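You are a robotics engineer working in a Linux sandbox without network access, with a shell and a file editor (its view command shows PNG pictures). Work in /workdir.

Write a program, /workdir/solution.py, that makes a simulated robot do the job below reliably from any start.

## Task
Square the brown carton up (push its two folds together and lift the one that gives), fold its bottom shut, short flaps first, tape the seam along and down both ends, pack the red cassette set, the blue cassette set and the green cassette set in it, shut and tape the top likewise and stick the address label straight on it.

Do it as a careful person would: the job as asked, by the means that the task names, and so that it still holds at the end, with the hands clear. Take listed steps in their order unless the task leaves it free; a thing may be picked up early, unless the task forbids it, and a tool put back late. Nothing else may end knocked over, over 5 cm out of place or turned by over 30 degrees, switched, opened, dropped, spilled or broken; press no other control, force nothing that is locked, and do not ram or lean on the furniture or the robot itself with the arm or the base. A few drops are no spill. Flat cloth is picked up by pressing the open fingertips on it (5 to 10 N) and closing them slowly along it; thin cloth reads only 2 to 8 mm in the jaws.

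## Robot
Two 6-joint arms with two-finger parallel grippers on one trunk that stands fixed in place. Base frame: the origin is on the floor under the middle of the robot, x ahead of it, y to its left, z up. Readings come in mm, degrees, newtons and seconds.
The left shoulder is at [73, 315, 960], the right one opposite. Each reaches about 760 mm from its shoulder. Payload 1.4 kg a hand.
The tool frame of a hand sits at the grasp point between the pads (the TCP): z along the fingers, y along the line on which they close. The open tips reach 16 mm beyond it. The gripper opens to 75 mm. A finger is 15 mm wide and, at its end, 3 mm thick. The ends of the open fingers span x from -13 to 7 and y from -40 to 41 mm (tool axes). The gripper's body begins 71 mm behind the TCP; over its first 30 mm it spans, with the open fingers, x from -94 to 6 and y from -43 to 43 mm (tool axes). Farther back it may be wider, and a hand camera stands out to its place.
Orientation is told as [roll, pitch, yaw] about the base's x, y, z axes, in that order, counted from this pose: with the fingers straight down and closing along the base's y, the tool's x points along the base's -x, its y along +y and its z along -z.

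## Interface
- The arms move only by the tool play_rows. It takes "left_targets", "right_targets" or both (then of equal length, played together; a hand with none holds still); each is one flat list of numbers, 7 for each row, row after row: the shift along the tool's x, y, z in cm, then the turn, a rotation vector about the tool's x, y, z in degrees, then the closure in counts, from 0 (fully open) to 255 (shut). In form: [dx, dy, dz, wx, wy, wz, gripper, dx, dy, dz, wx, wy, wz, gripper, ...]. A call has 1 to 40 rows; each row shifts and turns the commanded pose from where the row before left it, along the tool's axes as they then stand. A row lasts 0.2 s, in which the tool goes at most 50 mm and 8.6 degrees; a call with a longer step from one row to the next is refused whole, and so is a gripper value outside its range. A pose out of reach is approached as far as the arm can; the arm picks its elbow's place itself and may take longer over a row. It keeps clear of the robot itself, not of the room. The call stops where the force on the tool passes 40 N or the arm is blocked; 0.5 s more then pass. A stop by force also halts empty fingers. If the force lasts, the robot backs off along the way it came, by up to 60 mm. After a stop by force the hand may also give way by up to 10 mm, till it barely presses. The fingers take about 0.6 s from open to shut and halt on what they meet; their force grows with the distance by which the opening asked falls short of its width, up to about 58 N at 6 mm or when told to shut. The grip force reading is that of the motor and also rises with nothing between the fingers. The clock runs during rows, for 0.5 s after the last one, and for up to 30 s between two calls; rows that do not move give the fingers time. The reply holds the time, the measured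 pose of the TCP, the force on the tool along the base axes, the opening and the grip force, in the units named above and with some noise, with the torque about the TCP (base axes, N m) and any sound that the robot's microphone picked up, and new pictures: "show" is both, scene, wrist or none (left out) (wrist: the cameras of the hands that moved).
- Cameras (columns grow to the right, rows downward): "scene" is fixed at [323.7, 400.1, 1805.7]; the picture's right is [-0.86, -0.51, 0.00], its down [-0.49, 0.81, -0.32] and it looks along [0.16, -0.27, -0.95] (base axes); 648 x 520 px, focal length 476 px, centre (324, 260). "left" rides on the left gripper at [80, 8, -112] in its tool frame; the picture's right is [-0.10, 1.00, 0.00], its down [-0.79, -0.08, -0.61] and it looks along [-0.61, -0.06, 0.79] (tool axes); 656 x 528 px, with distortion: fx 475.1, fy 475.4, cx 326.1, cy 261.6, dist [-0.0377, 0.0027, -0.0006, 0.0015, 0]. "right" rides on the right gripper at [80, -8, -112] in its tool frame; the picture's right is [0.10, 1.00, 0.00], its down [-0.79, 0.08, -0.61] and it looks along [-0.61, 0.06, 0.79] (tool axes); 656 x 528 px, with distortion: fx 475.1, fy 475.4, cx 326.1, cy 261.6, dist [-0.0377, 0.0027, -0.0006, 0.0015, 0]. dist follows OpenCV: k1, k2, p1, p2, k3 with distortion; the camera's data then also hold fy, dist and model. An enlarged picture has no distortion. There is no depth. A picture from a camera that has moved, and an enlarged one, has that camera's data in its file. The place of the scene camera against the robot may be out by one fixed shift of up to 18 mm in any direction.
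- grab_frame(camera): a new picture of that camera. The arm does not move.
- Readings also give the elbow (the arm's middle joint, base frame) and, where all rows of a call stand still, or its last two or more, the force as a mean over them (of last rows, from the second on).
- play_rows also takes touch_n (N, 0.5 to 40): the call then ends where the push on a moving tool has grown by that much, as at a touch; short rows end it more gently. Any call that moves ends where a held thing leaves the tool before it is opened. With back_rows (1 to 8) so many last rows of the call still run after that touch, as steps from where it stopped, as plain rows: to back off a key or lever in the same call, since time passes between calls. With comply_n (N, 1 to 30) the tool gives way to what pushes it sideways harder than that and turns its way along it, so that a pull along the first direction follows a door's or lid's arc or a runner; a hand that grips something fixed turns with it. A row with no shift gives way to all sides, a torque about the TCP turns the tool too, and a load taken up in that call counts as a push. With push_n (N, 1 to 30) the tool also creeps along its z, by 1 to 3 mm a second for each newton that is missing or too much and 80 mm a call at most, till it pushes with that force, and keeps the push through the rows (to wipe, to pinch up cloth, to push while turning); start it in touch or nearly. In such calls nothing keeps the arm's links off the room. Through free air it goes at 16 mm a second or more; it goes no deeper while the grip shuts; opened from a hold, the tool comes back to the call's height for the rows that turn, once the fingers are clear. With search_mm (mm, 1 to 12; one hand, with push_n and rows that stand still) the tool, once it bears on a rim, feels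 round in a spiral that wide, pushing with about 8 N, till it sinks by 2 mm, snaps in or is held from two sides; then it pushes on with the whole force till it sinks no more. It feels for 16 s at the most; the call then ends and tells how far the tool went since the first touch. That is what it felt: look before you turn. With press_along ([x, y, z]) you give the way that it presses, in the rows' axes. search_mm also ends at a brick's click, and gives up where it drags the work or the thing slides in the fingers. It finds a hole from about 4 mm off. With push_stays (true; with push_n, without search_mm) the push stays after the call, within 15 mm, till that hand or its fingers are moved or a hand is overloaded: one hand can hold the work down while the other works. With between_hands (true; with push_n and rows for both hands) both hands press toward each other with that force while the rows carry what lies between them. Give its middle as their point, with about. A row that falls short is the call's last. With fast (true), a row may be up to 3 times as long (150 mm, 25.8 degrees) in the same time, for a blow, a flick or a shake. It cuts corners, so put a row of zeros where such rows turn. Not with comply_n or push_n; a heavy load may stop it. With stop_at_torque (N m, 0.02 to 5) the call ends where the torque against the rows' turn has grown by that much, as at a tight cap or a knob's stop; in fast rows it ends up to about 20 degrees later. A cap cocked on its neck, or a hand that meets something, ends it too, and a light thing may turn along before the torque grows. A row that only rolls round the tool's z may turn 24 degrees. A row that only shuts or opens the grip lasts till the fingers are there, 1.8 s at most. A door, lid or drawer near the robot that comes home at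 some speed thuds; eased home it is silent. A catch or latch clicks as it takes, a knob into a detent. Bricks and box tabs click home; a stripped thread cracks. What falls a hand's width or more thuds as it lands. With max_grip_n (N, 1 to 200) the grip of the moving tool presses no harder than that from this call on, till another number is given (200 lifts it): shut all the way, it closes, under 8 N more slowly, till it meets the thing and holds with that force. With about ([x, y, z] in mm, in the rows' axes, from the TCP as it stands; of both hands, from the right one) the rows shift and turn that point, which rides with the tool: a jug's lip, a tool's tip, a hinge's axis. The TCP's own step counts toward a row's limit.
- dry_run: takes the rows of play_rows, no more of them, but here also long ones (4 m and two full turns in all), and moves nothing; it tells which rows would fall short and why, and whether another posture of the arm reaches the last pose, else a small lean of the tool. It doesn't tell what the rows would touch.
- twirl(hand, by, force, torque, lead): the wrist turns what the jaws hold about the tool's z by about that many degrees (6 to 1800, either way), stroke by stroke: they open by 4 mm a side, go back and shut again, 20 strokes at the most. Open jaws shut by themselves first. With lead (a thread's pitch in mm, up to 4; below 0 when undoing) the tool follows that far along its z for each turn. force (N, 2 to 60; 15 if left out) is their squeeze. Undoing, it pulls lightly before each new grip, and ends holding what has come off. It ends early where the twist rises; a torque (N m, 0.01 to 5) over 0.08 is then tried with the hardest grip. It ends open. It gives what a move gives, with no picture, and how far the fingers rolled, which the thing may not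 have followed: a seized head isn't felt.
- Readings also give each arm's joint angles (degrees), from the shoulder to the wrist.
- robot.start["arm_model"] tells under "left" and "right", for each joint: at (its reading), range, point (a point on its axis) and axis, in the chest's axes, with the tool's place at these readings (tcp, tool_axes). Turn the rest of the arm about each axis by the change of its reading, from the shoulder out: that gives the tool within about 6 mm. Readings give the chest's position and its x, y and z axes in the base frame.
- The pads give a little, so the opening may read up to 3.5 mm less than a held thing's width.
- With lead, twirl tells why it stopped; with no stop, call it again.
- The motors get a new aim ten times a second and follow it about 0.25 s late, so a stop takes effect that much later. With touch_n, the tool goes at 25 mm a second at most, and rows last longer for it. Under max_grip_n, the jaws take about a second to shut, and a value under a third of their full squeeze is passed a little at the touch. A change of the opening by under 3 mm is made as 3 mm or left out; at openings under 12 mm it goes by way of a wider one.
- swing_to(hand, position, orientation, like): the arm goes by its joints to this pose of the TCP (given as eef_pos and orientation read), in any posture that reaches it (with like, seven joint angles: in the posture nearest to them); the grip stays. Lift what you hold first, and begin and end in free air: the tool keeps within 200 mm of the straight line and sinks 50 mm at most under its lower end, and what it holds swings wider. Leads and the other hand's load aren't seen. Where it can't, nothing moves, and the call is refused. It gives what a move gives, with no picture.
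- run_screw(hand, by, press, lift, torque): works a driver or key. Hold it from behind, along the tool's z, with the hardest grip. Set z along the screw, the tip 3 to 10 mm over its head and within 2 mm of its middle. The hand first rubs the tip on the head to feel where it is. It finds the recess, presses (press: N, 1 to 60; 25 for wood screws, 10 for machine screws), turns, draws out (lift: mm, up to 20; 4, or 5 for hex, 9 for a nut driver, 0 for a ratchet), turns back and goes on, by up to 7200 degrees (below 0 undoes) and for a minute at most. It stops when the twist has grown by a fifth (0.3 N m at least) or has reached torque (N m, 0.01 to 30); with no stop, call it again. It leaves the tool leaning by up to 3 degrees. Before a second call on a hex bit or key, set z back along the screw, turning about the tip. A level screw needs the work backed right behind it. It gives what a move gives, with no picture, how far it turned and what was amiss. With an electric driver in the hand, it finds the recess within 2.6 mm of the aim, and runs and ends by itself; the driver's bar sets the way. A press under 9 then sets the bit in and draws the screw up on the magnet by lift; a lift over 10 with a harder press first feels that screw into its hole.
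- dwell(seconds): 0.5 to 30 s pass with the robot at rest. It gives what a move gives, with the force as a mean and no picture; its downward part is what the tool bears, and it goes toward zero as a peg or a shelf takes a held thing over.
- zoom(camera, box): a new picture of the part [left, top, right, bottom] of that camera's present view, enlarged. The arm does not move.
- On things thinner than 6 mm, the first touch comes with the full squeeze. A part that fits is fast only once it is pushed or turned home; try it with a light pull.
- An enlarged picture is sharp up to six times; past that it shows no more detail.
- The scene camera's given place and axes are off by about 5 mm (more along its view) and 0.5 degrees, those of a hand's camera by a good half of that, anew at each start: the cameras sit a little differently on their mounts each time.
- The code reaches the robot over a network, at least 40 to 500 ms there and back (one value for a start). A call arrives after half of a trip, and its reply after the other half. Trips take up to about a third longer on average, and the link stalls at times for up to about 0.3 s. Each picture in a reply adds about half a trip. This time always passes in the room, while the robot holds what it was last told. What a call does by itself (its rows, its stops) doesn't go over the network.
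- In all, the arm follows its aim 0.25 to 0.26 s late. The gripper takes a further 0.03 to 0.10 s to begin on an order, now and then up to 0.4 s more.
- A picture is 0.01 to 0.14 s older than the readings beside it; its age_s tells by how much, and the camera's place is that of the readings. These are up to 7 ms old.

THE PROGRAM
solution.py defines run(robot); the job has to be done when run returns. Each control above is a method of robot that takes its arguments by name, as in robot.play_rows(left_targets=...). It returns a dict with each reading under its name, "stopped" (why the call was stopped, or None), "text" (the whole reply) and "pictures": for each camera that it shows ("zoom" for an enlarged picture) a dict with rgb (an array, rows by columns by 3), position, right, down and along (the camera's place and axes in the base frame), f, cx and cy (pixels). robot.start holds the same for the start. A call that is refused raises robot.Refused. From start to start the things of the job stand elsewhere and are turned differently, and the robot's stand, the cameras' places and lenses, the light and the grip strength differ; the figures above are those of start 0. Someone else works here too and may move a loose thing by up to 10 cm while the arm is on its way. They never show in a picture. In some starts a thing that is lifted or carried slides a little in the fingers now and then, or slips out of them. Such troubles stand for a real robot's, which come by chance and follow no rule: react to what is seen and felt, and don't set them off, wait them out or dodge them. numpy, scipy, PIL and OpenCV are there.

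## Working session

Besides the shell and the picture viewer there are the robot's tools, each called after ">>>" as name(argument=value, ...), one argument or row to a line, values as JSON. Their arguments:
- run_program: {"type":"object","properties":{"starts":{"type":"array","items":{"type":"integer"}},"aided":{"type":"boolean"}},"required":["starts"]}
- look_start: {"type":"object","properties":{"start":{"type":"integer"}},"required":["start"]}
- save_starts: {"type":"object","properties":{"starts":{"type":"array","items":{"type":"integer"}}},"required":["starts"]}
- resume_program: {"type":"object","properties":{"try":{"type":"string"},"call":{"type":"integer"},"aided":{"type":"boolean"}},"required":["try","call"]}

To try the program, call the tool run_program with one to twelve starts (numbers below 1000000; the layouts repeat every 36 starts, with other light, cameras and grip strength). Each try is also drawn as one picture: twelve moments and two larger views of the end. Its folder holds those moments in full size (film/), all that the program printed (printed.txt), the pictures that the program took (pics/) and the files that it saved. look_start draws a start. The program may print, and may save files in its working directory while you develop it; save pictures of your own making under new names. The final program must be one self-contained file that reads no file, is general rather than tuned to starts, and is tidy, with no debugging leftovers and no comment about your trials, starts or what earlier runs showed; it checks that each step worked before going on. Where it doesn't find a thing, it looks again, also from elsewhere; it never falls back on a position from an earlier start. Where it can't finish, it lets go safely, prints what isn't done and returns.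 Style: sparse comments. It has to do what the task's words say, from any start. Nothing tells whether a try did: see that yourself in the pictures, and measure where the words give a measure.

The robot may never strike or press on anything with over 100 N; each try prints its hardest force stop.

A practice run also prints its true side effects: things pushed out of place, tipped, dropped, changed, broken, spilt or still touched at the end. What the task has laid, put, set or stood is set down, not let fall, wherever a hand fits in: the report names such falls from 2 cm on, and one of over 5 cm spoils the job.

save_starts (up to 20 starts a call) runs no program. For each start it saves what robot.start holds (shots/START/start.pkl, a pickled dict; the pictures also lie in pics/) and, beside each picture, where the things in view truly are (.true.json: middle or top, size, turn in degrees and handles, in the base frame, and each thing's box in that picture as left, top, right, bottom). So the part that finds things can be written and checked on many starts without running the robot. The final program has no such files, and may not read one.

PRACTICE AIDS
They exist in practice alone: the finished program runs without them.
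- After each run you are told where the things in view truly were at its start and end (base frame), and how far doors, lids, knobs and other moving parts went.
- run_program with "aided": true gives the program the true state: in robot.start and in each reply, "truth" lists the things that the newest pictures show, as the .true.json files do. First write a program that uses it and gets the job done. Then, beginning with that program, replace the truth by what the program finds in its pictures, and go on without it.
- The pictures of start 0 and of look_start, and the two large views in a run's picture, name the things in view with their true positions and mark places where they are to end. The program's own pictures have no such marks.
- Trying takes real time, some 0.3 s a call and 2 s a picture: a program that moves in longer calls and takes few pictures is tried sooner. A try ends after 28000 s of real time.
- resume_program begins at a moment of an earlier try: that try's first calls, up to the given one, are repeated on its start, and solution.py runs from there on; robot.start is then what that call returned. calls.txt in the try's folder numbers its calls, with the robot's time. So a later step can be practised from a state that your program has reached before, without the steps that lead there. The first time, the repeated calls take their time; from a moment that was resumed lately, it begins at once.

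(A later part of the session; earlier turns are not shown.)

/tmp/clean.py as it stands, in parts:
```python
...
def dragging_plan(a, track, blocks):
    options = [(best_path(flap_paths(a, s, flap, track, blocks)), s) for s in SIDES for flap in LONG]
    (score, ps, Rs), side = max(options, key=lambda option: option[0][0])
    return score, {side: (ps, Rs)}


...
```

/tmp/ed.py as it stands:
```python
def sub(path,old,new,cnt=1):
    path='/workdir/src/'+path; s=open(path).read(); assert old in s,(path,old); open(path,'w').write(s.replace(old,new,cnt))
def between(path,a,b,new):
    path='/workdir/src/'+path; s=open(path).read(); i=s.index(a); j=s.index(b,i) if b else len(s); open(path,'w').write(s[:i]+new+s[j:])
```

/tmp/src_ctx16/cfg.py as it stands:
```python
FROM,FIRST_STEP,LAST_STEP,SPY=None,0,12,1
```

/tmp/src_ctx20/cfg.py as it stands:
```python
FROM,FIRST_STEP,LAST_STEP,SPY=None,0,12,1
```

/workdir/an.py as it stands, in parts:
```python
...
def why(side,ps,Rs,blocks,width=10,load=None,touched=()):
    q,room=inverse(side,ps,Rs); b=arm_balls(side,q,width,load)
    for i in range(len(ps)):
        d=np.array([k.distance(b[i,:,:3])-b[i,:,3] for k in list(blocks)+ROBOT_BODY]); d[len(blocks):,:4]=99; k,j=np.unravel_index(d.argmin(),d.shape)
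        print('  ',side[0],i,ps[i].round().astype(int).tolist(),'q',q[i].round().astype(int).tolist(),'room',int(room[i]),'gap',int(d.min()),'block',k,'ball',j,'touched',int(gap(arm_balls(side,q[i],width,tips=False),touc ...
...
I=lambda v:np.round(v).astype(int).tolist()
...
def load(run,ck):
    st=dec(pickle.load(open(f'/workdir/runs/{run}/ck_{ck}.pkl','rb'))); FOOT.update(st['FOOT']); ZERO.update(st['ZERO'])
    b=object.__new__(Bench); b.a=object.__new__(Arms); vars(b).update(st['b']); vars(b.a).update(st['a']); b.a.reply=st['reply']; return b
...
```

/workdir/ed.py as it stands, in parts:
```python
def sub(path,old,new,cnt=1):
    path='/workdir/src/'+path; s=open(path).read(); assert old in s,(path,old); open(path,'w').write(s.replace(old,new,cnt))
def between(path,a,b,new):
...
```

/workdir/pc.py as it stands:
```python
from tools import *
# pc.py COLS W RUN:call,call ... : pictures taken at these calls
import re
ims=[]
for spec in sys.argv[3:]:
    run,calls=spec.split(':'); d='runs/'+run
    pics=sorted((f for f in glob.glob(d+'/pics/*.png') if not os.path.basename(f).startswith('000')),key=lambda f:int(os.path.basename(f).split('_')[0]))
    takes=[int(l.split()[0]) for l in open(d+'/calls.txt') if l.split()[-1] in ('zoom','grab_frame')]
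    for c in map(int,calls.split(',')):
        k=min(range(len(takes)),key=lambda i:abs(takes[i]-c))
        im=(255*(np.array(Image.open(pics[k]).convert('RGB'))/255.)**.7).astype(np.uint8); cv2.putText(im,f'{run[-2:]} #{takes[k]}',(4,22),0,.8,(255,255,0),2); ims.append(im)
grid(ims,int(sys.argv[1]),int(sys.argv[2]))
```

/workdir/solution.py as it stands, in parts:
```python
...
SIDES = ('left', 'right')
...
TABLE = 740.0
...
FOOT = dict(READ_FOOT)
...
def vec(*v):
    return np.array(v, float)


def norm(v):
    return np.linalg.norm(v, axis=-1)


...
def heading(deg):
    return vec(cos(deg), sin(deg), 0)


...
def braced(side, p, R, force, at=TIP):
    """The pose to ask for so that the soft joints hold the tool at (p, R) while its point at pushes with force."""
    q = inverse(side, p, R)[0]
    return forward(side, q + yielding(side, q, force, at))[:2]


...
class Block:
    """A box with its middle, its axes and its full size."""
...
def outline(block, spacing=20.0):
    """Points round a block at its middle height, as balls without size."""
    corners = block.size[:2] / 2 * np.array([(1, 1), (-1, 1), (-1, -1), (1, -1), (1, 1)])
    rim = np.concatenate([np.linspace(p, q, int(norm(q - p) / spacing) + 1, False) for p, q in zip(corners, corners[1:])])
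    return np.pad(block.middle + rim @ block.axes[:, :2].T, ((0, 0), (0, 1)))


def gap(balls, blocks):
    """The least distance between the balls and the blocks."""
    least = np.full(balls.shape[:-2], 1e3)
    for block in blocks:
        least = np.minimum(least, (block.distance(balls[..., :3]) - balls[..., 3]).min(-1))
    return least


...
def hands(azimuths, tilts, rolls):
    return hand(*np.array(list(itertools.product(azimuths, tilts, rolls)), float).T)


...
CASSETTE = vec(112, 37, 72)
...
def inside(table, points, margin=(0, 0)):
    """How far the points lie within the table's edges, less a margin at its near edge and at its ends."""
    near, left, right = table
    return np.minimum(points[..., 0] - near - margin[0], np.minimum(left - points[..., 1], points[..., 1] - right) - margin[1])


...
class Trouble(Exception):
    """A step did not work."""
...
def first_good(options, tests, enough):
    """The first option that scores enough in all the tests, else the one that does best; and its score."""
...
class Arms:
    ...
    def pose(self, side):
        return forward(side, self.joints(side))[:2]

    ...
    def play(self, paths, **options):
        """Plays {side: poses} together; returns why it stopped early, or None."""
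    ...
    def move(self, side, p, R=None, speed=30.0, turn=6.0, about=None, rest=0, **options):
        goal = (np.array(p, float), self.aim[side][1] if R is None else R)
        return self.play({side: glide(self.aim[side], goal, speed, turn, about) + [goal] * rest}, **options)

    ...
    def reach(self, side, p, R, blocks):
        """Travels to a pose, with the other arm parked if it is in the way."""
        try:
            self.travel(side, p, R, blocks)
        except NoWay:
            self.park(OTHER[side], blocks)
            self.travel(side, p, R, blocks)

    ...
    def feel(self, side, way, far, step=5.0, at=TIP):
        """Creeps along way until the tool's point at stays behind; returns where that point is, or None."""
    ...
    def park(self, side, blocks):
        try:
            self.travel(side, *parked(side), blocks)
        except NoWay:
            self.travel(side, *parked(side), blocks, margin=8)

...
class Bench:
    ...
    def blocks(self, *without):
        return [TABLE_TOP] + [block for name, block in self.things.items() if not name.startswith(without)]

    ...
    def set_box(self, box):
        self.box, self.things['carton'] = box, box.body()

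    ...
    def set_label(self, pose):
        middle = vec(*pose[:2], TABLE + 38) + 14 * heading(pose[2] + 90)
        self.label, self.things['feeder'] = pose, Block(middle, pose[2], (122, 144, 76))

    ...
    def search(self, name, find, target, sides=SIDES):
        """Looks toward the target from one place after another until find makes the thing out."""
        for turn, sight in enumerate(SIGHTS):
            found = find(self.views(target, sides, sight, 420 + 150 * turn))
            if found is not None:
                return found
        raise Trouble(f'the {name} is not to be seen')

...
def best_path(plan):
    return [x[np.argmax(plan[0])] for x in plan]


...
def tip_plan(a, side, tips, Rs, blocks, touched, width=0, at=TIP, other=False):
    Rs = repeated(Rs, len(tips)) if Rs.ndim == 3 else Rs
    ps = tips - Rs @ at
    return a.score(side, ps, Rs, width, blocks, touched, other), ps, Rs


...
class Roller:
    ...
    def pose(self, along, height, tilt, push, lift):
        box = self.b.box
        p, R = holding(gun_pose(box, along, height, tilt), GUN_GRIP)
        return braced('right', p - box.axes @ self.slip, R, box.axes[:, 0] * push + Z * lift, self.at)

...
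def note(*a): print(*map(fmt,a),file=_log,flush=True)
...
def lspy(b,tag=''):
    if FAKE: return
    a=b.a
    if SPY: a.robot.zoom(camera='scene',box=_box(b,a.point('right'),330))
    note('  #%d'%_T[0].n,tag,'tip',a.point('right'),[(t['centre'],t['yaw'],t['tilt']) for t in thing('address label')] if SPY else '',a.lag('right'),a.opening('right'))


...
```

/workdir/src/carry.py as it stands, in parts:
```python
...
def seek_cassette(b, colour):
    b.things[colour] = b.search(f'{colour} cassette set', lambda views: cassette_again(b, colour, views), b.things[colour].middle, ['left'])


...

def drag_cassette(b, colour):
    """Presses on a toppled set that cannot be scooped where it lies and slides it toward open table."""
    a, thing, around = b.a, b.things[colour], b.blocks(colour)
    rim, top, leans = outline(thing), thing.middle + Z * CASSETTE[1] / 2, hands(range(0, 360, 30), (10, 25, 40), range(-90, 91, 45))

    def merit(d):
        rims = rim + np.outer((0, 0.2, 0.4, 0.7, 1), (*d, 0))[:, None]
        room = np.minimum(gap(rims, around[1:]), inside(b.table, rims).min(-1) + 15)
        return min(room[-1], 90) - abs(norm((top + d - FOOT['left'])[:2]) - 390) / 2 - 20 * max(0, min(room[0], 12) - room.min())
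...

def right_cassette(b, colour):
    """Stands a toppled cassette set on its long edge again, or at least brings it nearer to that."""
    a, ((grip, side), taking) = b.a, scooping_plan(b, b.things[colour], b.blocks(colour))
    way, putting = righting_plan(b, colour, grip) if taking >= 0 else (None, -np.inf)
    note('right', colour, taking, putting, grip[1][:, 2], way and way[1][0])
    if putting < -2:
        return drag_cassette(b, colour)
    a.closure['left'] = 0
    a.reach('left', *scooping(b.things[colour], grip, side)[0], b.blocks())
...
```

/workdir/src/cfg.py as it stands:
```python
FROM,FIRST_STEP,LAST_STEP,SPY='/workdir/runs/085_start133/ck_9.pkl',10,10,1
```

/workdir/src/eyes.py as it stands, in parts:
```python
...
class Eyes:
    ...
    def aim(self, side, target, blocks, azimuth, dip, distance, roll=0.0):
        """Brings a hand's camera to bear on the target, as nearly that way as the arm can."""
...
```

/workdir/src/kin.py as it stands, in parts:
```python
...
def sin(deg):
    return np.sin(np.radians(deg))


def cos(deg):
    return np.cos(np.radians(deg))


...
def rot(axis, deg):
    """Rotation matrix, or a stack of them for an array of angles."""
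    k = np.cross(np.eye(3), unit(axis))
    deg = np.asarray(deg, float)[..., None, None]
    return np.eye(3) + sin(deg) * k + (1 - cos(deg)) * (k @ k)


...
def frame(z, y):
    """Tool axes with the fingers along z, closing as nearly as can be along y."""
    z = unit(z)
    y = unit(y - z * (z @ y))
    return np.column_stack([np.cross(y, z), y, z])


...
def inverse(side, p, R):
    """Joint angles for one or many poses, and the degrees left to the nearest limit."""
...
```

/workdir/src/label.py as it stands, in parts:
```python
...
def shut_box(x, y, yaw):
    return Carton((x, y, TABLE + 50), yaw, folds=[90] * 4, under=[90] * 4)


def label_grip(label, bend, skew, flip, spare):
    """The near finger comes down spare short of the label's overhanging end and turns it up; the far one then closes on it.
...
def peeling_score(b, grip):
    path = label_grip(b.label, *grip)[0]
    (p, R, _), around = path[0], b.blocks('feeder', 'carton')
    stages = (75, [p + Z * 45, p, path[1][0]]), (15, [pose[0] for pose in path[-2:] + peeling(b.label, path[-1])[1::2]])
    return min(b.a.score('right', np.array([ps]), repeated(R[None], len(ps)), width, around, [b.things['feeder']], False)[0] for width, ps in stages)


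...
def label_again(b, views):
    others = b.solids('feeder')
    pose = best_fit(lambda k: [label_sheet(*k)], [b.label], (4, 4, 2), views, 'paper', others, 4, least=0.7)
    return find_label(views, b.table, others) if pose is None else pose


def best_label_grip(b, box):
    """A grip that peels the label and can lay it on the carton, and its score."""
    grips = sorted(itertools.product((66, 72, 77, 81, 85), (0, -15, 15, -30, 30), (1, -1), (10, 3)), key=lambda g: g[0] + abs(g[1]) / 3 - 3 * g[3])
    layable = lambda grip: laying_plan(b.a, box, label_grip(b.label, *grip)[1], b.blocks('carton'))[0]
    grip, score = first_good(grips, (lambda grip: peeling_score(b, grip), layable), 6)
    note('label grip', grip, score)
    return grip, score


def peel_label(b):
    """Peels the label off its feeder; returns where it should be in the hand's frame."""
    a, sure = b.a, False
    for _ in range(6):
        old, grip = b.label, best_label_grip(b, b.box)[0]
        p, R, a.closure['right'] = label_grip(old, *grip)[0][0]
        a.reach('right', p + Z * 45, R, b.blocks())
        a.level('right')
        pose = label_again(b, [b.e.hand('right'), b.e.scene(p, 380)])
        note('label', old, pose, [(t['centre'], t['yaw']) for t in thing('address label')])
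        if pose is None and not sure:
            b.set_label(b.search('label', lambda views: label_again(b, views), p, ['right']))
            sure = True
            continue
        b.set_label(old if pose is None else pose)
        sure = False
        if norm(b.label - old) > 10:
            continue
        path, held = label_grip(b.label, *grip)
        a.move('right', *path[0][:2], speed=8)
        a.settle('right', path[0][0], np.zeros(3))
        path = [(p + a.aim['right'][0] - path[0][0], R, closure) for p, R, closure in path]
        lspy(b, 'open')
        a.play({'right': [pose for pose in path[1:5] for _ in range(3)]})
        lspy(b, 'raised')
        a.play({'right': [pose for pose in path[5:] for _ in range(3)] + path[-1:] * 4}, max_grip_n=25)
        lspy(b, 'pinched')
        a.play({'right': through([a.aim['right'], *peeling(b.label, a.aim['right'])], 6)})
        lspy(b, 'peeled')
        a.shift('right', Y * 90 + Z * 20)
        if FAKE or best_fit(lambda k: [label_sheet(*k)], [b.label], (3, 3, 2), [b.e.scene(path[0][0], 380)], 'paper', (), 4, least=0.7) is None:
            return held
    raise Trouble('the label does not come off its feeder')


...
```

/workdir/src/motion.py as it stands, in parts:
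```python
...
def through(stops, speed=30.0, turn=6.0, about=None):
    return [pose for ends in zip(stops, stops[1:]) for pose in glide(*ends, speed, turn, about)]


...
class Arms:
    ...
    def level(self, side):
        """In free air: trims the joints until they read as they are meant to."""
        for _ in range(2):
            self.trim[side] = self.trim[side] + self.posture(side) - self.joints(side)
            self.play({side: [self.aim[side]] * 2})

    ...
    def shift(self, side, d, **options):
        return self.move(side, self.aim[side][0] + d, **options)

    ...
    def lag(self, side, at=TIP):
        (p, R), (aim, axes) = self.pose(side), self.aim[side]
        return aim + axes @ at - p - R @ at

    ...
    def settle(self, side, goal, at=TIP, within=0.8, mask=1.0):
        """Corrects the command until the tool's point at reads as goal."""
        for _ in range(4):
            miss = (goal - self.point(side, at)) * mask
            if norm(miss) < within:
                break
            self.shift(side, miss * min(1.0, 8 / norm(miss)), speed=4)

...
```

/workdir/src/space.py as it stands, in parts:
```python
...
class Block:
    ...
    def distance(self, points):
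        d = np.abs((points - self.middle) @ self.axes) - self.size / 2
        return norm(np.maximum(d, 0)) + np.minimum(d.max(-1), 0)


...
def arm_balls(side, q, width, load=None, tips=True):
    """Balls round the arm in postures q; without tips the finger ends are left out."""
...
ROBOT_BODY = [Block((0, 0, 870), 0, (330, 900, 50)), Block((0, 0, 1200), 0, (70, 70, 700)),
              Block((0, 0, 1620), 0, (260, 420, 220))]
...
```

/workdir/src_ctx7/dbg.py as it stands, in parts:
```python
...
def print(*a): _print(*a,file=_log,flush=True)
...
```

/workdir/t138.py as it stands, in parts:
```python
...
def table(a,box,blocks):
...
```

```bash
cd /workdir && cat > /tmp/e2.py <<'EOF'
import sys; sys.path.insert(0,'/workdir')
from ed import *
between('carry.py', 'def drag_cassette(b, colour):', 'def right_cassette(b, colour):', '''def dragging_plan(a, side, top, d, blocks):
    tips = top + np.outer((0, 0, 0.5, 1, 1), d) + np.outer((45, 0, 0, 0, 45), Z)
    scores, ps, Rs = tip_plan(a, side, tips, hands(range(0, 360, 30), (10, 25, 40), range(-90, 91, 45)), blocks, [])
    return best_path((np.minimum(scores, 6) - 2 * Rs[:, 0, 2, 2], ps, Rs))


def drag(b, side, ps, Rs, push):
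    """Presses the shut fingertips on a thing's top and slides it along; returns whether they met it."""
    a = b.a
    a.closure[side] = 255
    a.reach(side, ps[0], Rs[0], b.blocks())
    a.move(side, ps[1] + Z * 15, speed=10)
    met = a.feel(side, -Z, 28) is not None
    if met:
        start, d = a.pose(side)[0], ps[3] - ps[1]
        a.play({side: [braced(side, start + d * t, Rs[0], push * min(1, 0.2 + 5 * t)) for t in np.linspace(0, 1, 22)]})
    a.move(side, a.pose(side)[0] + Z * 50, Rs[0], speed=10)
    return met


def drag_cassette(b, colour):
    """Slides a toppled set that cannot be scooped where it lies toward open table."""
    thing, around = b.things[colour], b.blocks(colour)
    rim, top = outline(thing), thing.middle + Z * CASSETTE[1] / 2

    def merit(d):
        rims = rim + np.outer((0, 0.2, 0.4, 0.7, 1), (*d, 0))[:, None]
        room = np.minimum(gap(rims, around[1:]), inside(b.table, rims).min(-1) + 15)
        return min(room[-1], 90) - abs(norm((top + d - FOOT['left'])[:2]) - 390) / 2 - 20 * max(0, min(room[0], 12) - room.min())

    shifts = sorted((far * heading(yaw) for far in (60, 120) for yaw in range(0, 360, 20)), key=merit, reverse=True)[:6]
    (side, d), score = first_good(((s, d) for d in shifts for s in SIDES), [lambda k: dragging_plan(b.a, k[0], top, k[1], around)[0]], 4)
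    note('drag', colour, side, top, d, score)
    if score < 0:
        raise Trouble(f'the toppled {colour} cassette set is out of reach')
    if drag(b, side, *dragging_plan(b.a, side, top, d, around)[1:], -Z * 6):
        b.things[colour] = Block(thing.middle + d, thing.axes, thing.size)
    b.a.park('right', b.blocks())
    seek_cassette(b, colour)


''')
sub('label.py', '''def peel_label(b):
''', '''def ease_feeder(b):
    """Slides a feeder that stands too near the robot for the hand 3 cm away from it."""
    old, u = b.label, heading(b.label[2])
    for push in (14, 22):
        if (b.label - old)[0] > 15:
            return
        tops = [vec(*b.label[:2], TABLE + 75) + u * side for side in (-49, 49)]
        plan = max((dragging_plan(b.a, 'right', top, X * 30, b.blocks('feeder')) for top in tops), key=lambda option: option[0])
        note('ease', plan[0], plan[1][1], plan[2][0][:, 2])
        drag(b, 'right', *plan[1:], vec(0.4, 0, -1) * push)
        lspy(b, 'eased')
        b.set_label(b.search('label', lambda views: label_again(b, views), tops[0] + u * 49, ['right']))
        note('label', old, b.label)


def peel_label(b):
''')
EOF
python3 /tmp/e2.py; cat ed.py; cat > src/xe.py <<'EOF'
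def extra(b):
    b.a.park('left', b.blocks())
    ease_feeder(b)
    b.set_box(shut_box(*b.turning))
    g=best_label_grip(b,b.box)
    b.label_held=peel_label(b)
    lspy(b,'end')
EOF
./mk3.sh 1 - - xe; tail -8 solution.py
```

```text
def sub(path,old,new,cnt=1):
    path='/workdir/src/'+path; s=open(path).read(); assert old in s,(path,old); open(path,'w').write(s.replace(old,new,cnt))
def between(path,a,b,new):
    path='/workdir/src/'+path; s=open(path).read(); i=s.index(a); j=s.index(b,i) if b else len(s); open(path,'w').write(s[:i]+new+s[j:])
    b.a.park('left', b.blocks())
    ease_feeder(b)
    b.set_box(shut_box(*b.turning))
    g=best_label_grip(b,b.box)
    b.label_held=peel_label(b)
    lspy(b,'end')
```

>>> run_program(
  starts=[141],
  aided=true,
)

```text
start 141: the program ran to its end; ended at 462 s after 244 calls; force stops 0; side effects: none; picture: runs/088_start141/film.png
truly, at the start (base frame, mm): brown carton middle [455.0, 147.0, 742.0], turned -128.0 degrees; cassette set middle [263.0, 234.0, 776.0], turned -149.0 degrees; brown carton inside top [421.0, 173.0, 813.0], turned -128.0 degrees; cassette set middle [279.0, 441.0, 776.0], turned 160.0 degrees; cassette set middle [465.0, 360.0, 776.0], turned 47.0 degrees; address label middle [252.0, -204.0, 815.0], turned -83.0 degrees; brown carton right bottom flap middle [288.0, 61.0, 744.0], turned to -0.0 degrees (shut 90.0, open 0.0); brown carton back bottom flap middle [303.0, 87.0, 751.0], turned to 0.0 degrees (shut 90.0, open 0.0); brown carton right wall middle [351.0, 12.0, 744.0], turned to 2.0 degrees (shut 90.0, open 0.0); brown carton back wall middle [369.0, 36.0, 751.0], turned to 178.0 degrees (shut 90.0, open 0.0); brown carton right top flap middle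 [414.0, -36.0, 744.0], turned to -0.0 degrees (shut 90.0, open 0.0); brown carton back top flap middle [436.0, -15.0, 751.0], turned to 0.0 degrees (shut 90.0, open 0.0); label feeder middle [278.0, -201.0, 777.0], turned -83.0 degrees; brown carton left bottom flap middle [410.0, 220.0, 748.0], turned to 0.0 degrees (shut 90.0, open 0.0); brown carton front bottom flap middle [388.0, 198.0, 742.0], turned to 0.0 degrees (shut 90.0, open 0.0); brown carton left wall middle [473.0, 171.0, 748.0], turned to 2.0 degrees (shut 90.0, open 0.0)
truly, at the end (base frame, mm): cassette set middle [263.0, 234.0, 776.0], turned -149.0 degrees; brown carton inside top [421.0, 173.0, 813.0], turned -128.0 degrees; cassette set middle [279.0, 441.0, 776.0], turned 160.0 degrees; cassette set middle [465.0, 360.0, 776.0], turned 47.0 degrees; address label middle [252.0, -203.0, 815.0], turned -83.0 degrees; label feeder middle [277.0, -200.0, 777.0], turned -83.0 degrees; brown carton right wall middle [351.0, 12.0, 744.0], turned to 2.0 degrees (shut 90.0, open 0.0); brown carton right top flap middle [414.0, -36.0, 744.0], turned to -0.0 degrees (shut 90.0, open 0.0); brown carton back wall middle [369.0, 36.0, 751.0], turned to 178.0 degrees (shut 90.0, open 0.0); brown carton right bottom flap middle [288.0, 61.0, 744.0], turned to -0.0 degrees (shut 90.0, open 0.0); brown carton back top flap middle [436.0, -15.0, 751.0], turned to 0.0 degrees (shut 90.0, open 0.0); brown carton back bottom flap middle [303.0, 87.0, 751.0], turned to 0.0 degrees (shut 90.0, open 0.0); red tape gun middle [545.0, -329.0, 769.0], turned -84.0 degrees; brown carton front top flap middle [521.0, 96.0, 742.0], turned to 0.0 degrees (shut 90.0, open 0.0); brown carton front bottom flap middle [388.0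, 198.0, 742.0], turned to 0.0 degrees (shut 90.0, open 0.0); brown carton left wall middle [473.0, 171.0, 748.0], turned to 2.0 degrees (shut 90.0, open 0.0)
truly, parts that move: brown carton right bottom flap turns from 90 (shut) to 0 (open) degrees: -0 at the start, -0 to -0 on the way, -0 at the end; brown carton back bottom flap turns from 90 (shut) to 0 (open) degrees: 0 at the start, 0 to 0 on the way, 0 at the end; brown carton right wall turns from 90 (shut) to 0 (open) degrees: 2 at the start, 2 to 2 on the way, 2 at the end; brown carton back wall turns from 90 (shut) to 0 (open) degrees: 178 at the start, 178 to 178 on the way, 178 at the end; brown carton right top flap turns from 90 (shut) to 0 (open) degrees: -0 at the start, -0 to -0 on the way, -0 at the end; brown carton back top flap turns from 90 (shut) to 0 (open) degrees: 0 at the start, 0 to 0 on the way, 0 at the end; brown carton left bottom flap turns from 90 (shut) to 0 (open) degrees: 0 at the start, 0 to 0 on the way, 0 at the end; brown carton front bottom flap turns from 90 (shut) to 0 (open) degrees: 0 at the start, 0 to 0 on the way, 0 at the end
```

```bash
cd /workdir && cut -c1-220 runs/088_start141/log.txt | sed -n '/checkpoint 1/,$p' | head -30; N=$(grep -m1 eased runs/088_start141/log.txt | sed 's/ *#\([0-9]*\).*/\1/'); echo $N
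```

```text
== checkpoint 1 call 99 t 173.6 cpu 44.9
ease 8.0 [ 236.2 -158.   830.8] [ 0.17  0.   -0.98]
  #108 eased tip [ 243.9 -161.7  869.2] (((252.0 -204.0 815.0) -83.0 0)) [-0.5   0.05  0.37] 0.0
label [ 244.7 -206.7  -83.3] [ 244.1 -206.4  -83.2]
ease 8.0 [ 235.6 -157.8  830.8] [ 0.17  0.   -0.98]
  #120 eased tip [ 243.5 -161.4  866.9] (((252.0 -204.0 815.0) -83.0 0)) [-0.7 -0.3  1.5] 0.0
label [ 244.7 -206.7  -83.3] [ 244.7 -207.5  -83.5]
label grip (85 30 1 3) -0.4
label grip (85 30 1 3) -0.4
label [ 244.7 -207.5  -83.5] [ 243.9 -206.9  -82.7] (((252.0 -204.0 815.0) -83.0))
  #136 open tip [ 220.6 -204.9  822.7] (((252.0 -202.0 823.0) -83.0 0)) [  4.  -20.3 -27.2] 74.2
  #138 raised tip [ 231.6 -214.   825.5] (((252.0 -204.0 817.0) -83.0 0)) [  8.8  -9.2 -10. ] 74.5
  #140 pinched tip [ 209.8 -222.2  824.4] (((252.0 -204.0 816.0) -83.0 0)) [ 0.5 -4.9 -6.2] 0.0
  #142 peeled tip [ 259.9 -221.2  928.9] (((252.0 -204.0 815.0) -83.0 0)) [-0.01  0.46 -0.61] 0.0
label grip (85 30 1 3) -0.6
label [ 243.9 -206.9  -82.7] [ 243.7 -206.7  -82.8] (((252.0 -204.0 815.0) -83.0))
  #156 open tip [ 220.4 -204.6  823.1] (((252.0 -202.0 822.0) -83.0 0)) [  2.8 -21.8 -28.1] 74.5
  #158 raised tip [ 230.3 -213.7  825.6] (((252.0 -204.0 817.0) -83.0 0)) [  8.7 -10.6 -10.6] 74.8
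  #160 pinched tip [ 207.9 -222.   824.2] (((252.0 -204.0 815.0) -83.0 0)) [ 1.  -6.1 -6.5] 0.0
  #162 peeled tip [ 258.2 -222.   927.6] (((252.0 -204.0 815.0) -83.0 0)) [0.31 0.13 0.15] 0.0
label grip (85 30 1 3) -0.8
label [ 243.7 -206.7  -82.8] [ 243.7 -206.7  -83. ] (((252.0 -204.0 815.0) -83.0))
  #176 open tip [ 221.1 -204.5  823.3] (((252.0 -201.0 823.0) -83.0 0)) [  1.9 -21.8 -28. ] 74.5
  #178 raised tip [ 229.3 -213.2  825.2] (((252.0 -204.0 817.0) -83.0 0)) [  9.6 -11.2  -9.9] 75.0
  #180 pinched tip [ 208.2 -223.1  824.3] (((252.0 -204.0 816.0) -83.0 0)) [ 0.5 -5.  -6.3] 0.0
  #182 peeled tip [ 257.9 -221.7  928. ] (((252.0 -204.0 815.0) -83.0 0)) [ 0.49 -0.29  0.02] 0.0
label grip (85 30 1 3) -0.9
label [ 243.7 -206.7  -83. ] [ 243.6 -206.3  -83.3] (((252.0 -204.0 815.0) -83.0))
  #196 open tip [ 220.3 -203.7  823.2] (((252.0 -201.0 823.0) -83.0 0)) [  2.7 -22.6 -28.2] 74.5
  #198 raised tip [ 229.8 -212.9  825.2] (((252.0 -203.0 818.0) -83.0 0)) [  9.  -11.6 -10.2] 74.8
108
```

View /workdir/runs/088_start141/film.png

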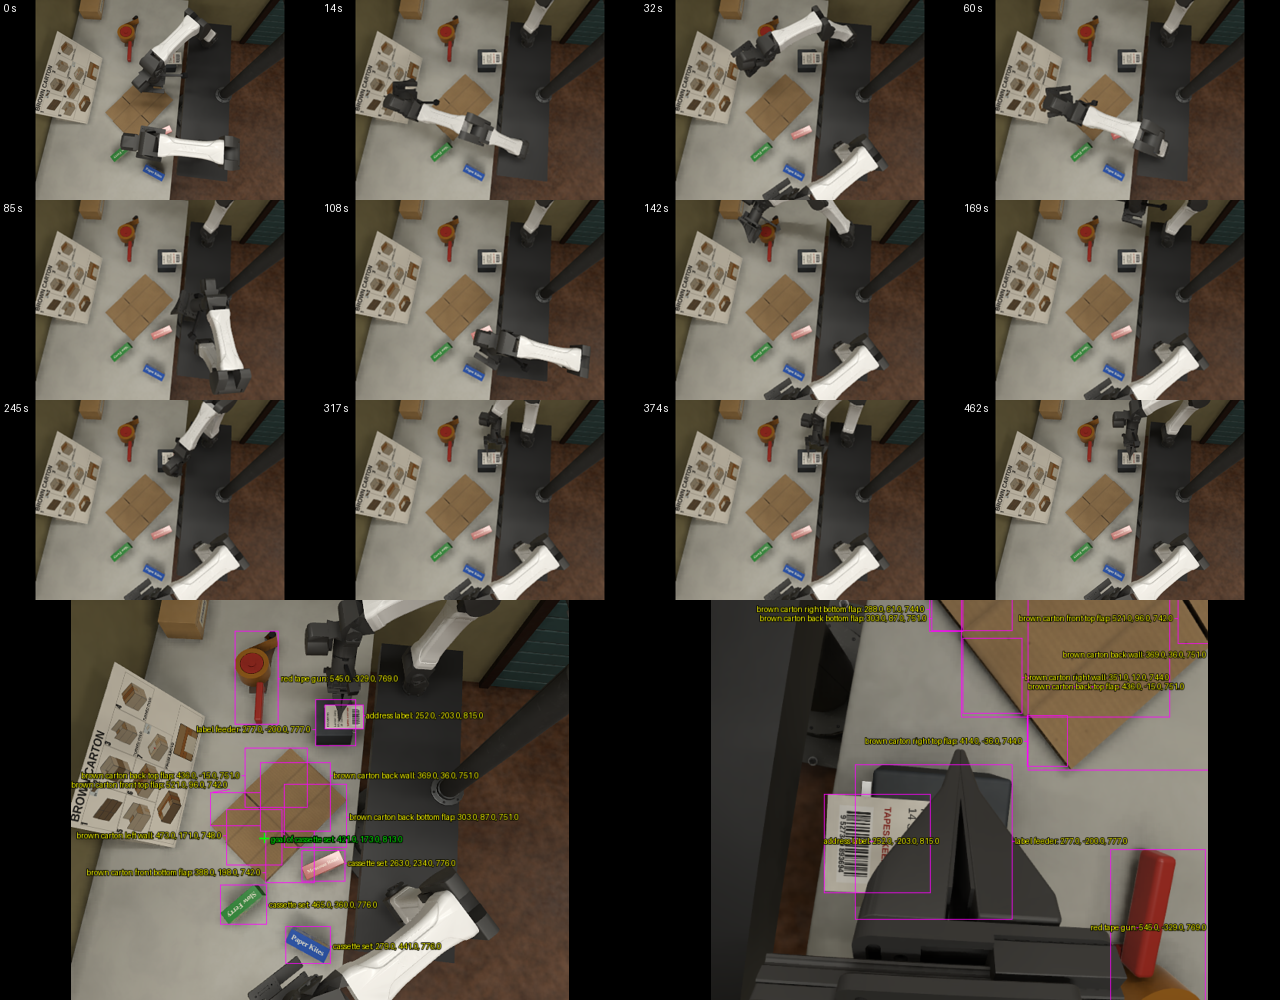

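```bash
cd /workdir && python3 pc.py 2 640 088_start141:108,136,138,140
```

```text
(no output)
```

View /tmp/m.png

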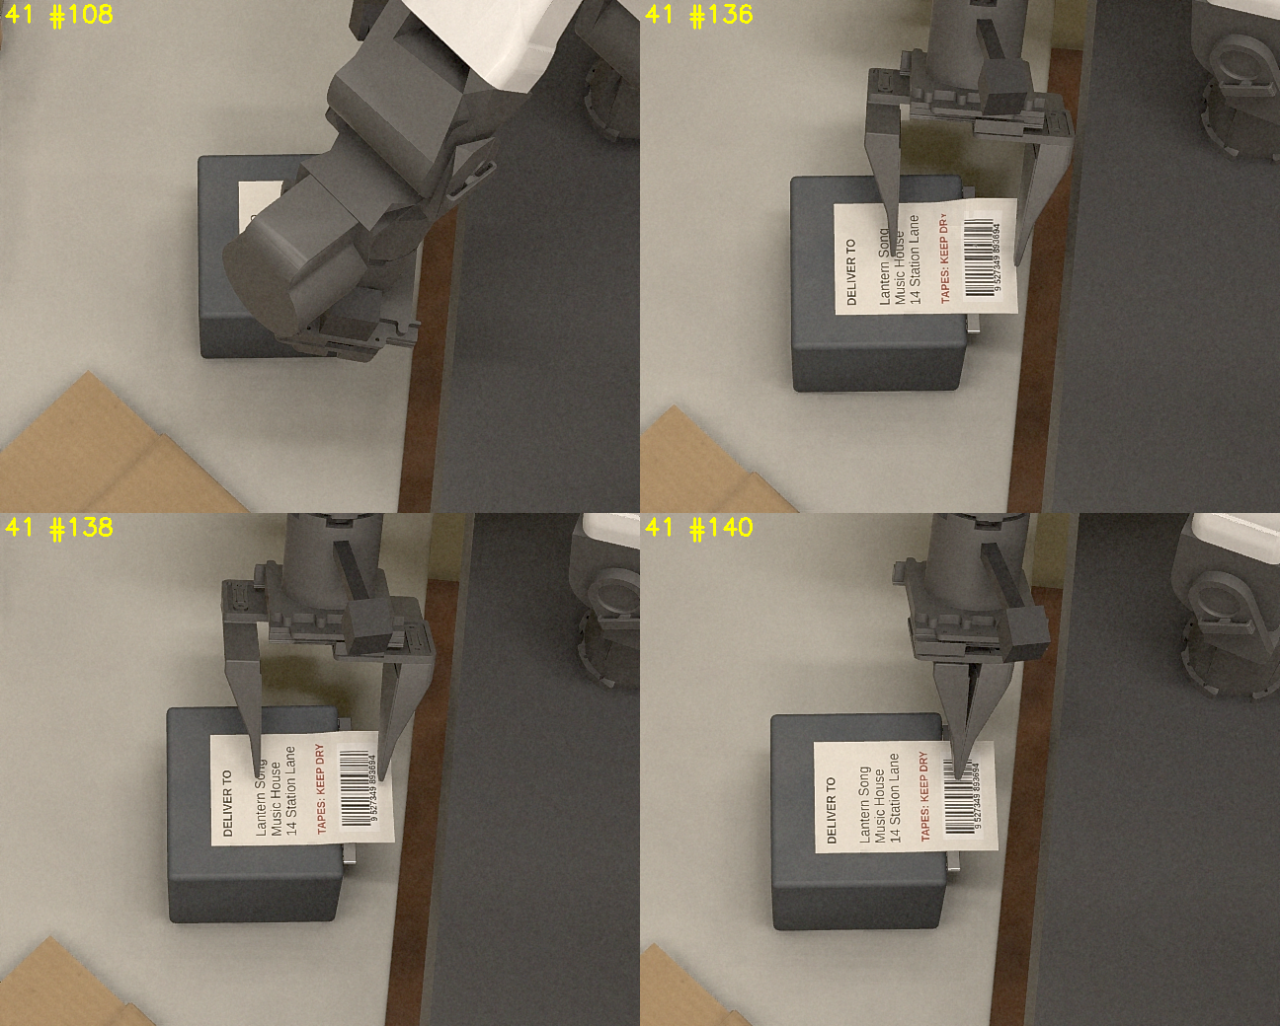

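```bash
cd /workdir && cat > t141.py <<'EOF'
from an import *
b=load('085_start141',11)
print(b.label)
for bend in (72,77,81):
  for skew in (-45,-30,-15,0,15,30,45):
    for flip in (1,-1):
        g=(bend,skew,flip,3); path=label_grip(b.label,*g)[0]; p,R,_=path[0]
        ps=np.array([p+Z*45,p,path[1][0]])
        q,room=inverse('right',ps,np.array([R]*3)); bl=arm_balls('right',q,75)
        d=ROBOT_BODY[0].distance(bl[:,4:,:3])-bl[:,4:,3]
        print(g,'room',I(room.min()),'shelf',I(d.min(1)),'ball',d[1].argmin()+4,'feeder',I(gap(arm_balls('right',q,75,tips=False),[b.things['feeder']]).min()),'q',I(q[1]))
EOF
python3 t141.py
```

```text
[ 244.4 -206.7  -83.4]
(72, -45, 1, 3) room -44 shelf [-12, -22, -15] ball 51 feeder 10 q [59, 11, 141, 61, 127, 161]
(72, -45, -1, 3) room 26 shelf [-14, -15, -10] ball 27 feeder -8 q [64, 33, 127, 55, 124, -14]
(72, -30, 1, 3) room -27 shelf [-5, -19, -12] ball 51 feeder 14 q [52, -8, 152, 48, 122, 143]
(72, -30, -1, 3) room 37 shelf [-15, -16, -9] ball 39 feeder -3 q [63, 17, 138, 43, 120, -24]
(72, -15, 1, 3) room -7 shelf [-1, -16, -10] ball 52 feeder 17 q [39, -24, 160, 37, 112, 123]
(72, -15, -1, 3) room 26 shelf [-15, -16, -13] ball 14 feeder 8 q [59, 0, 149, 33, 113, -35]
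(72, 0, 1, 3) room 9 shelf [-1, -15, -8] ball 49 feeder 17 q [20, -33, 166, 30, 94, 102]
(72, 0, -1, 3) room 18 shelf [-3, -28, -21] ball 42 feeder 17 q [52, -16, 158, 26, 102, -46]
(72, 15, 1, 3) room 7 shelf [-8, -12, -5] ball 49 feeder 8 q [0, -27, 168, 23, 73, 83]
(72, 15, -1, 3) room 11 shelf [-4, -23, -16] ball 41 feeder 17 q [38, -30, 164, 23, 86, -60]
(72, 30, 1, 3) room 10 shelf [-8, -9, -2] ball 49 feeder -3 q [-15, -8, 165, 19, 56, 65]
(72, 30, -1, 3) room 7 shelf [-5, -23, -16] ball 41 feeder 14 q [19, -36, 168, 24, 64, -77]
(72, 45, 1, 3) room 17 shelf [-6, -5, 1] ball 49 feeder -8 q [-23, 14, 158, 22, 44, 48]
(72, 45, -1, 3) room 8 shelf [-7, -22, -15] ball 41 feeder 10 q [-1, -24, 167, 28, 43, -101]
(77, -45, 1, 3) room -40 shelf [-7, -17, -10] ball 51 feeder 14 q [57, 12, 138, 63, 125, 156]
(77, -45, -1, 3) room 25 shelf [-11, -13, -6] ball 39 feeder -7 q [63, 34, 125, 57, 121, -18]
(77, -30, 1, 3) room -23 shelf [1, -14, -7] ball 51 feeder 19 q [49, -5, 148, 50, 120, 139]
(77, -30, -1, 3) room 34 shelf [-16, -14, -7] ball 39 feeder 2 q [61, 18, 136, 46, 116, -27]
(77, -15, 1, 3) room -4 shelf [2, -13, -6] ball 49 feeder 22 q [36, -20, 156, 40, 109, 121]
(77, -15, -1, 3) room 30 shelf [-8, -19, -14] ball 42 feeder 13 q [57, 2, 146, 36, 109, -38]
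(77, 0, 1, 3) room 13 shelf [2, -12, -5] ball 49 feeder 23 q [18, -27, 162, 33, 92, 101]
(77, 0, -1, 3) room 21 shelf [-2, -24, -17] ball 42 feeder 23 q [48, -14, 154, 30, 98, -49]
(77, 15, 1, 3) room 11 shelf [-1, -10, -3] ball 49 feeder 13 q [0, -22, 164, 27, 74, 83]
(77, 15, -1, 3) room 15 shelf [-2, -19, -12] ball 41 feeder 22 q [35, -26, 160, 27, 83, -62]
(77, 30, 1, 3) room 13 shelf [-2, -7, 0] ball 49 feeder 2 q [-14, -5, 162, 24, 58, 65]
(77, 30, -1, 3) room 12 shelf [1, -18, -11] ball 41 feeder 19 q [17, -29, 164, 28, 63, -79]
(77, 45, 1, 3) room 20 shelf [-3, -3, 4] ball 49 feeder -7 q [-23, 15, 155, 27, 46, 49]
(77, 45, -1, 3) room 13 shelf [-4, -17, -10] ball 41 feeder 14 q [-2, -19, 162, 32, 44, -102]
(81, -45, 1, 3) room -36 shelf [-2, -13, -6] ball 51 feeder 18 q [56, 13, 136, 65, 123, 153]
(81, -45, -1, 3) room 23 shelf [-11, -12, -5] ball 39 feeder -6 q [63, 34, 123, 59, 119, -21]
(81, -30, 1, 3) room -20 shelf [2, -12, -5] ball 49 feeder 24 q [47, -3, 145, 53, 117, 137]
(81, -30, -1, 3) room 32 shelf [-16, -12, -5] ball 40 feeder 7 q [60, 19, 134, 49, 114, -30]
(81, -15, 1, 3) room -2 shelf [3, -11, -4] ball 49 feeder 27 q [35, -16, 153, 43, 107, 119]
(81, -15, -1, 3) room 32 shelf [-2, -19, -12] ball 42 feeder 18 q [55, 3, 143, 40, 106, -40]
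(81, 0, 1, 3) room 16 shelf [3, -9, -2] ball 49 feeder 28 q [17, -23, 158, 36, 92, 101]
(81, 0, -1, 3) room 24 shelf [-1, -21, -14] ball 42 feeder 28 q [46, -11, 151, 34, 95, -51]
(81, 15, 1, 3) room 15 shelf [3, -7, 0] ball 49 feeder 18 q [0, -18, 161, 31, 74, 83]
(81, 15, -1, 3) room 18 shelf [2, -15, -8] ball 41 feeder 27 q [32, -22, 157, 31, 80, -64]
(81, 30, 1, 3) room 17 shelf [0, -4, 3] ball 49 feeder 7 q [-14, -3, 159, 28, 59, 66]
(81, 30, -1, 3) room 15 shelf [4, -14, -7] ball 41 feeder 24 q [15, -25, 160, 31, 61, -81]
(81, 45, 1, 3) room 23 shelf [-1, -1, 6] ball 49 feeder -6 q [-23, 16, 153, 31, 48, 49]
(81, 45, -1, 3) room 16 shelf [1, -12, -5] ball 41 feeder 18 q [-3, -14, 159, 36, 44, -103]
```

```bash
cd /workdir && cp /tmp/src_ctx20/carry.py /tmp/carry_old.py && diff <(sed -n '/^def drag_cassette/,/^def right_cassette/p' /tmp/carry_old.py) /dev/null >/dev/null; cat > /tmp/e3.py <<'EOF'
import sys; sys.path.insert(0,'/workdir')
from ed import *
old=open('/tmp/carry_old.py').read()
between('carry.py','def dragging_plan(','def right_cassette(b, colour):',old[old.index('def drag_cassette'):old.index('def right_cassette(b, colour):')])
between('label.py','def ease_feeder(b):','def peel_label(b):','''def ease_feeder(b):
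    """Pushes a feeder that stands too near the robot for the hand a little away, by one corner after the other."""
    a, old = b.a, b.label
    for _ in range(4):
        u, v, side = heading(b.label[2]), heading(b.label[2] + 90), 1 if b.label[2] <= old[2] else -1
        if (b.label - old)[0] > 17:
            return
        tips = vec(*b.label[:2], TABLE + 58) + u * side * 49 + np.outer((-50, -50, -14, -26, -26), v) + np.outer((50, 0, 0, 0, 50), Z)
        leans = np.array([rot(v, skew * side) @ frame(-Z * cos(t) - v * sin(t), v * side) for t in (14, 22) for skew in (0, 15)])
        scores, ps, Rs = tip_plan(a, 'right', tips, leans, b.blocks('feeder'), [])
        score, ps, Rs = best_path((np.minimum(scores, 5), ps, Rs))
        note('ease', side, scores, ps[1], Rs[0][:, 2])
        a.closure['right'] = 255
        a.reach('right', ps[0], Rs[0], b.blocks())
        a.level('right')
        a.play({'right': through([a.aim['right'], (ps[1], Rs[1]), braced('right', ps[2], Rs[2], v * 4), *zip(ps[3:], Rs[3:])], 4)})
        lspy(b, 'eased')
        b.set_label(b.search('label', lambda views: label_again(b, views), ps[2], ['right']))
        note('label', old, b.label)


''')
sub('label.py','''def best_label_grip(b, box):
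    """A grip that peels the label and can lay it on the carton, and its score."""
''','''def best_label_grip(b, box, missed=()):
    """A grip that peels the label and can lay it on the carton, if it can be unlike those that have missed; and its score."""
''')
sub('label.py','''(lambda grip: peeling_score(b, grip), layable), 6)''','''(lambda grip: 8 - 2 * missed.count(grip[1:3]), lambda grip: peeling_score(b, grip), layable), 6)''')
sub('label.py','''    a, sure = b.a, False
    for _ in range(6):
        old, grip = b.label, best_label_grip(b, b.box)[0]
''','''    a, sure, missed = b.a, False, []
    for _ in range(6):
        old, grip = b.label, best_label_grip(b, b.box, missed)[0]
''')
sub('label.py','''        a.settle('right', path[0][0], np.zeros(3))
''','''        a.shift('right', np.clip(a.lag('right', np.zeros(3)), -3, 3), speed=4)
''')
sub('label.py','''            return held
    raise Trouble('the label does not come off''','''            return held
        missed.append(grip[1:3])
    raise Trouble('the label does not come off''')
EOF
python3 /tmp/e3.py && ./mk3.sh 1 - - xe && cat > t141.py <<'EOF'
from an import *
b=load('085_start141',11)
for side in (1,-1):
    u, v = heading(b.label[2]), heading(b.label[2] + 90)
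    tips = vec(*b.label[:2], TABLE + 58) + u * side * 49 + np.outer((-50, -50, -14, -26, -26), v) + np.outer((50, 0, 0, 0, 50), Z)
    leans = np.array([rot(v, skew * side) @ frame(-Z * cos(t) - v * sin(t), v * side) for t in (14, 22) for skew in (0, 15,-15)])
    scores, ps, Rs = tip_plan(b.a, 'right', tips, leans, b.blocks('feeder'), [])
    print(side,scores,Rs[1,0][:,2],Rs[0,0][:,0])
    why('right',ps[0],Rs[0],b.blocks('feeder'),0)
l0=b.label.copy()
for dx in (0,10,15,20,25,30):
    b.set_label(l0+(dx,0,0)); best_label_grip(b,shut_box(472,13,7))
EOF
python3 t141.py
```

```text
1 [11.  13.2  8.8 15.  15.  15. ] [-0.3  0.2 -0.9] [-0.1  1.  -0. ]
   r 0 [204, -261, 864] q [0, -8, 141, 61, 92, 83] room 30 gap 31 block 5 ball 43 touched 1000
   r 1 [204, -261, 814] q [0, 1, 147, 46, 92, 83] room 27 gap 14 block 5 ball 21 touched 1000
   r 2 [240, -257, 814] q [1, 8, 139, 47, 91, 84] room 32 gap 50 block 5 ball 21 touched 1000
   r 3 [228, -258, 814] q [1, 6, 142, 47, 91, 84] room 32 gap 38 block 5 ball 21 touched 1000
   r 4 [228, -258, 864] q [1, -2, 136, 61, 91, 84] room 30 gap 55 block 5 ball 43 touched 1000
-1 [-5.  -7.1  2.6  5.2  3.2 12.1] [-0.2 -0.3 -0.9] [ 0.1 -1.   0. ]
   r 0 [193, -163, 864] q [48, 5, 129, 58, 80, -49] room 33 gap 19 block 5 ball 38 touched 1000
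   r 1 [193, -163, 814] q [48, 12, 134, 45, 80, -49] room 40 gap -6 block 5 ball 14 touched 1000
   r 2 [229, -159, 814] q [43, 17, 127, 47, 81, -54] room 44 gap 28 block 5 ball 14 touched 1000
   r 3 [217, -161, 814] q [45, 15, 130, 47, 81, -53] room 44 gap 17 block 5 ball 14 touched 1000
   r 4 [217, -161, 864] q [45, 9, 124, 59, 81, -53] room 32 gap 41 block 5 ball 41 touched 1000
label grip (85 30 1 3) -0.6
label grip (85 30 1 3) 6
label grip (81 30 1 3) 6
label grip (81 30 1 10) 6
label grip (81 30 1 10) 6
label grip (85 15 -1 10) 6
```

```bash
cd /workdir && python3 - <<'EOF'
from ed import *
sub('label.py','for t in (14, 22) for skew in (0, 15)]','for t in (14, 22) for skew in (0, 15, -15)]')
EOF
./mk3.sh 1 088_start141 1 xe; sed -i 's/,2,1,1$/,2,1,1/' src/cfg.py; cat src/cfg.py
```

```text
resume /workdir/runs/088_start141/ck_1.pkl 99
FROM,FIRST_STEP,LAST_STEP,SPY='/workdir/runs/088_start141/ck_1.pkl',2,1,1
```

>>> resume_program(
  try="088_start141",
  call=99,
  aided=true,
)

```text
start 141: the program ran to its end; ended at 177 s after 2 calls; force stops 0; side effects: none; picture: runs/089_start141/film.png
truly, at the start (base frame, mm): brown carton middle [455.0, 147.0, 742.0], turned -128.0 degrees; cassette set middle [263.0, 234.0, 776.0], turned -149.0 degrees; brown carton inside top [421.0, 173.0, 813.0], turned -128.0 degrees; cassette set middle [279.0, 441.0, 776.0], turned 160.0 degrees; cassette set middle [465.0, 360.0, 776.0], turned 47.0 degrees; address label middle [252.0, -204.0, 815.0], turned -83.0 degrees; brown carton right bottom flap middle [288.0, 61.0, 744.0], turned to -0.0 degrees (shut 90.0, open 0.0); brown carton back bottom flap middle [303.0, 87.0, 751.0], turned to 0.0 degrees (shut 90.0, open 0.0); brown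 carton right wall middle [351.0, 12.0, 744.0], turned to 2.0 degrees (shut 90.0, open 0.0); brown carton back wall middle [369.0, 36.0, 751.0], turned to 178.0 degrees (shut 90.0, open 0.0); brown carton right top flap middle [414.0, -36.0, 744.0], turned to -0.0 degrees (shut 90.0, open 0.0); brown carton back top flap middle [436.0, -15.0, 751.0], turned to 0.0 degrees (shut 90.0, open 0.0); label feeder middle [278.0, -201.0, 777.0], turned -83.0 degrees; brown carton left bottom flap middle [410.0, 220.0, 748.0], turned to 0.0 degrees (shut 90.0, open 0.0); brown carton front bottom flap middle [388.0, 198.0, 742.0], turned to 0.0 degrees (shut 90.0, open 0.0); brown carton left wall middle [473.0, 171.0, 748.0], turned to 2.0 degrees (shut 90.0, open 0.0)
truly, at the end (base frame, mm): brown carton middle [455.0, 147.0, 742.0], turned -128.0 degrees; cassette set middle [263.0, 234.0, 776.0], turned -149.0 degrees; brown carton inside top [421.0, 173.0, 813.0], turned -128.0 degrees; cassette set middle [279.0, 441.0, 776.0], turned 160.0 degrees; cassette set middle [465.0, 360.0, 776.0], turned 47.0 degrees; address label middle [252.0, -204.0, 815.0], turned -83.0 degrees; label feeder middle [278.0, -201.0, 777.0], turned -83.0 degrees; red tape gun middle [545.0, -329.0, 769.0], turned -84.0 degrees; brown carton left bottom flap middle [410.0, 220.0, 748.0], turned to 0.0 degrees (shut 90.0, open 0.0)
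truly, parts that move: brown carton right bottom flap turns from 90 (shut) to 0 (open) degrees: -0 at the start, -0 to -0 on the way, -0 at the end; brown carton back bottom flap turns from 90 (shut) to 0 (open) degrees: 0 at the start, 0 to 0 on the way, 0 at the end; brown carton right wall turns from 90 (shut) to 0 (open) degrees: 2 at the start, 2 to 2 on the way, 2 at the end; brown carton back wall turns from 90 (shut) to 0 (open) degrees: 178 at the start, 178 to 178 on the way, 178 at the end; brown carton right top flap turns from 90 (shut) to 0 (open) degrees: -0 at the start, -0 to -0 on the way, -0 at the end; brown carton back top flap turns from 90 (shut) to 0 (open) degrees: 0 at the start, 0 to 0 on the way, 0 at the end; brown carton left bottom flap turns from 90 (shut) to 0 (open) degrees: 0 at the start, 0 to 0 on the way, 0 at the end; brown carton front bottom flap turns from 90 (shut) to 0 (open) degrees: 0 at the start, 0 to 0 on the way, 0 at the end
```

```bash
cd /workdir; cut -c1-220 runs/089_start141/log.txt | head -40
```

```text
ease 1 [11.3 13.5  9.  15.  15.  15. ] [ 204.6 -260.7  813.5] [-0.24 -0.03 -0.97]
back (most recent call last):
  File "solution.py", line 3202, in run
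    if 'extra' in globals(): extra(b); save(b,'x')
                             ~~~~~^^^
  File "solution.py", line 3219, in extra
    ease_feeder(b)
    ~~~~~~~~~~~^^^
  File "solution.py", line 2876, in ease_feeder
    a.reach('right', ps[0], Rs[0], b.blocks())
    ~~~~~~~^^^^^^^^^^^^^^^^^^^^^^^^^^^^^^^^^^^
  File "solution.py", line 1008, in reach
    self.travel(side, p, R, blocks)
    ~~~~~~~~~~~^^^^^^^^^^^^^^^^^^^^
  File "solution.py", line 998, in travel
    if not self.follow(side, self.travel_path(side, p, R, blocks, margin=margin)) or norm(self.pose(side)[0] - p) < 12:
                             ~~~~~~~~~~~~~~~~^^^^^^^^^^^^^^^^^^^^^^^^^^^^^^^^^^^
  File "solution.py", line 985, in travel_path
    raise NoWay(f'the {side} arm cannot get to its place')
<run_path>.NoWay: the right arm cannot get to its place
```

```bash
cd /workdir && python3 - <<'EOF'
from ed import *
sub('label.py','''        a.closure['right'] = 255
        a.reach('right', ps[0], Rs[0], b.blocks())
        a.level('right')
        a.play({'right': through([a.aim''','''        a.grip('right', 0)
        a.reach('right', ps[0], Rs[0], b.blocks())
        a.level('right')
        a.play({'right': through([a.aim''')
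EOF
./mk3.sh 1 088_start141 1 xe
```

```text
resume /workdir/runs/088_start141/ck_1.pkl 99
```

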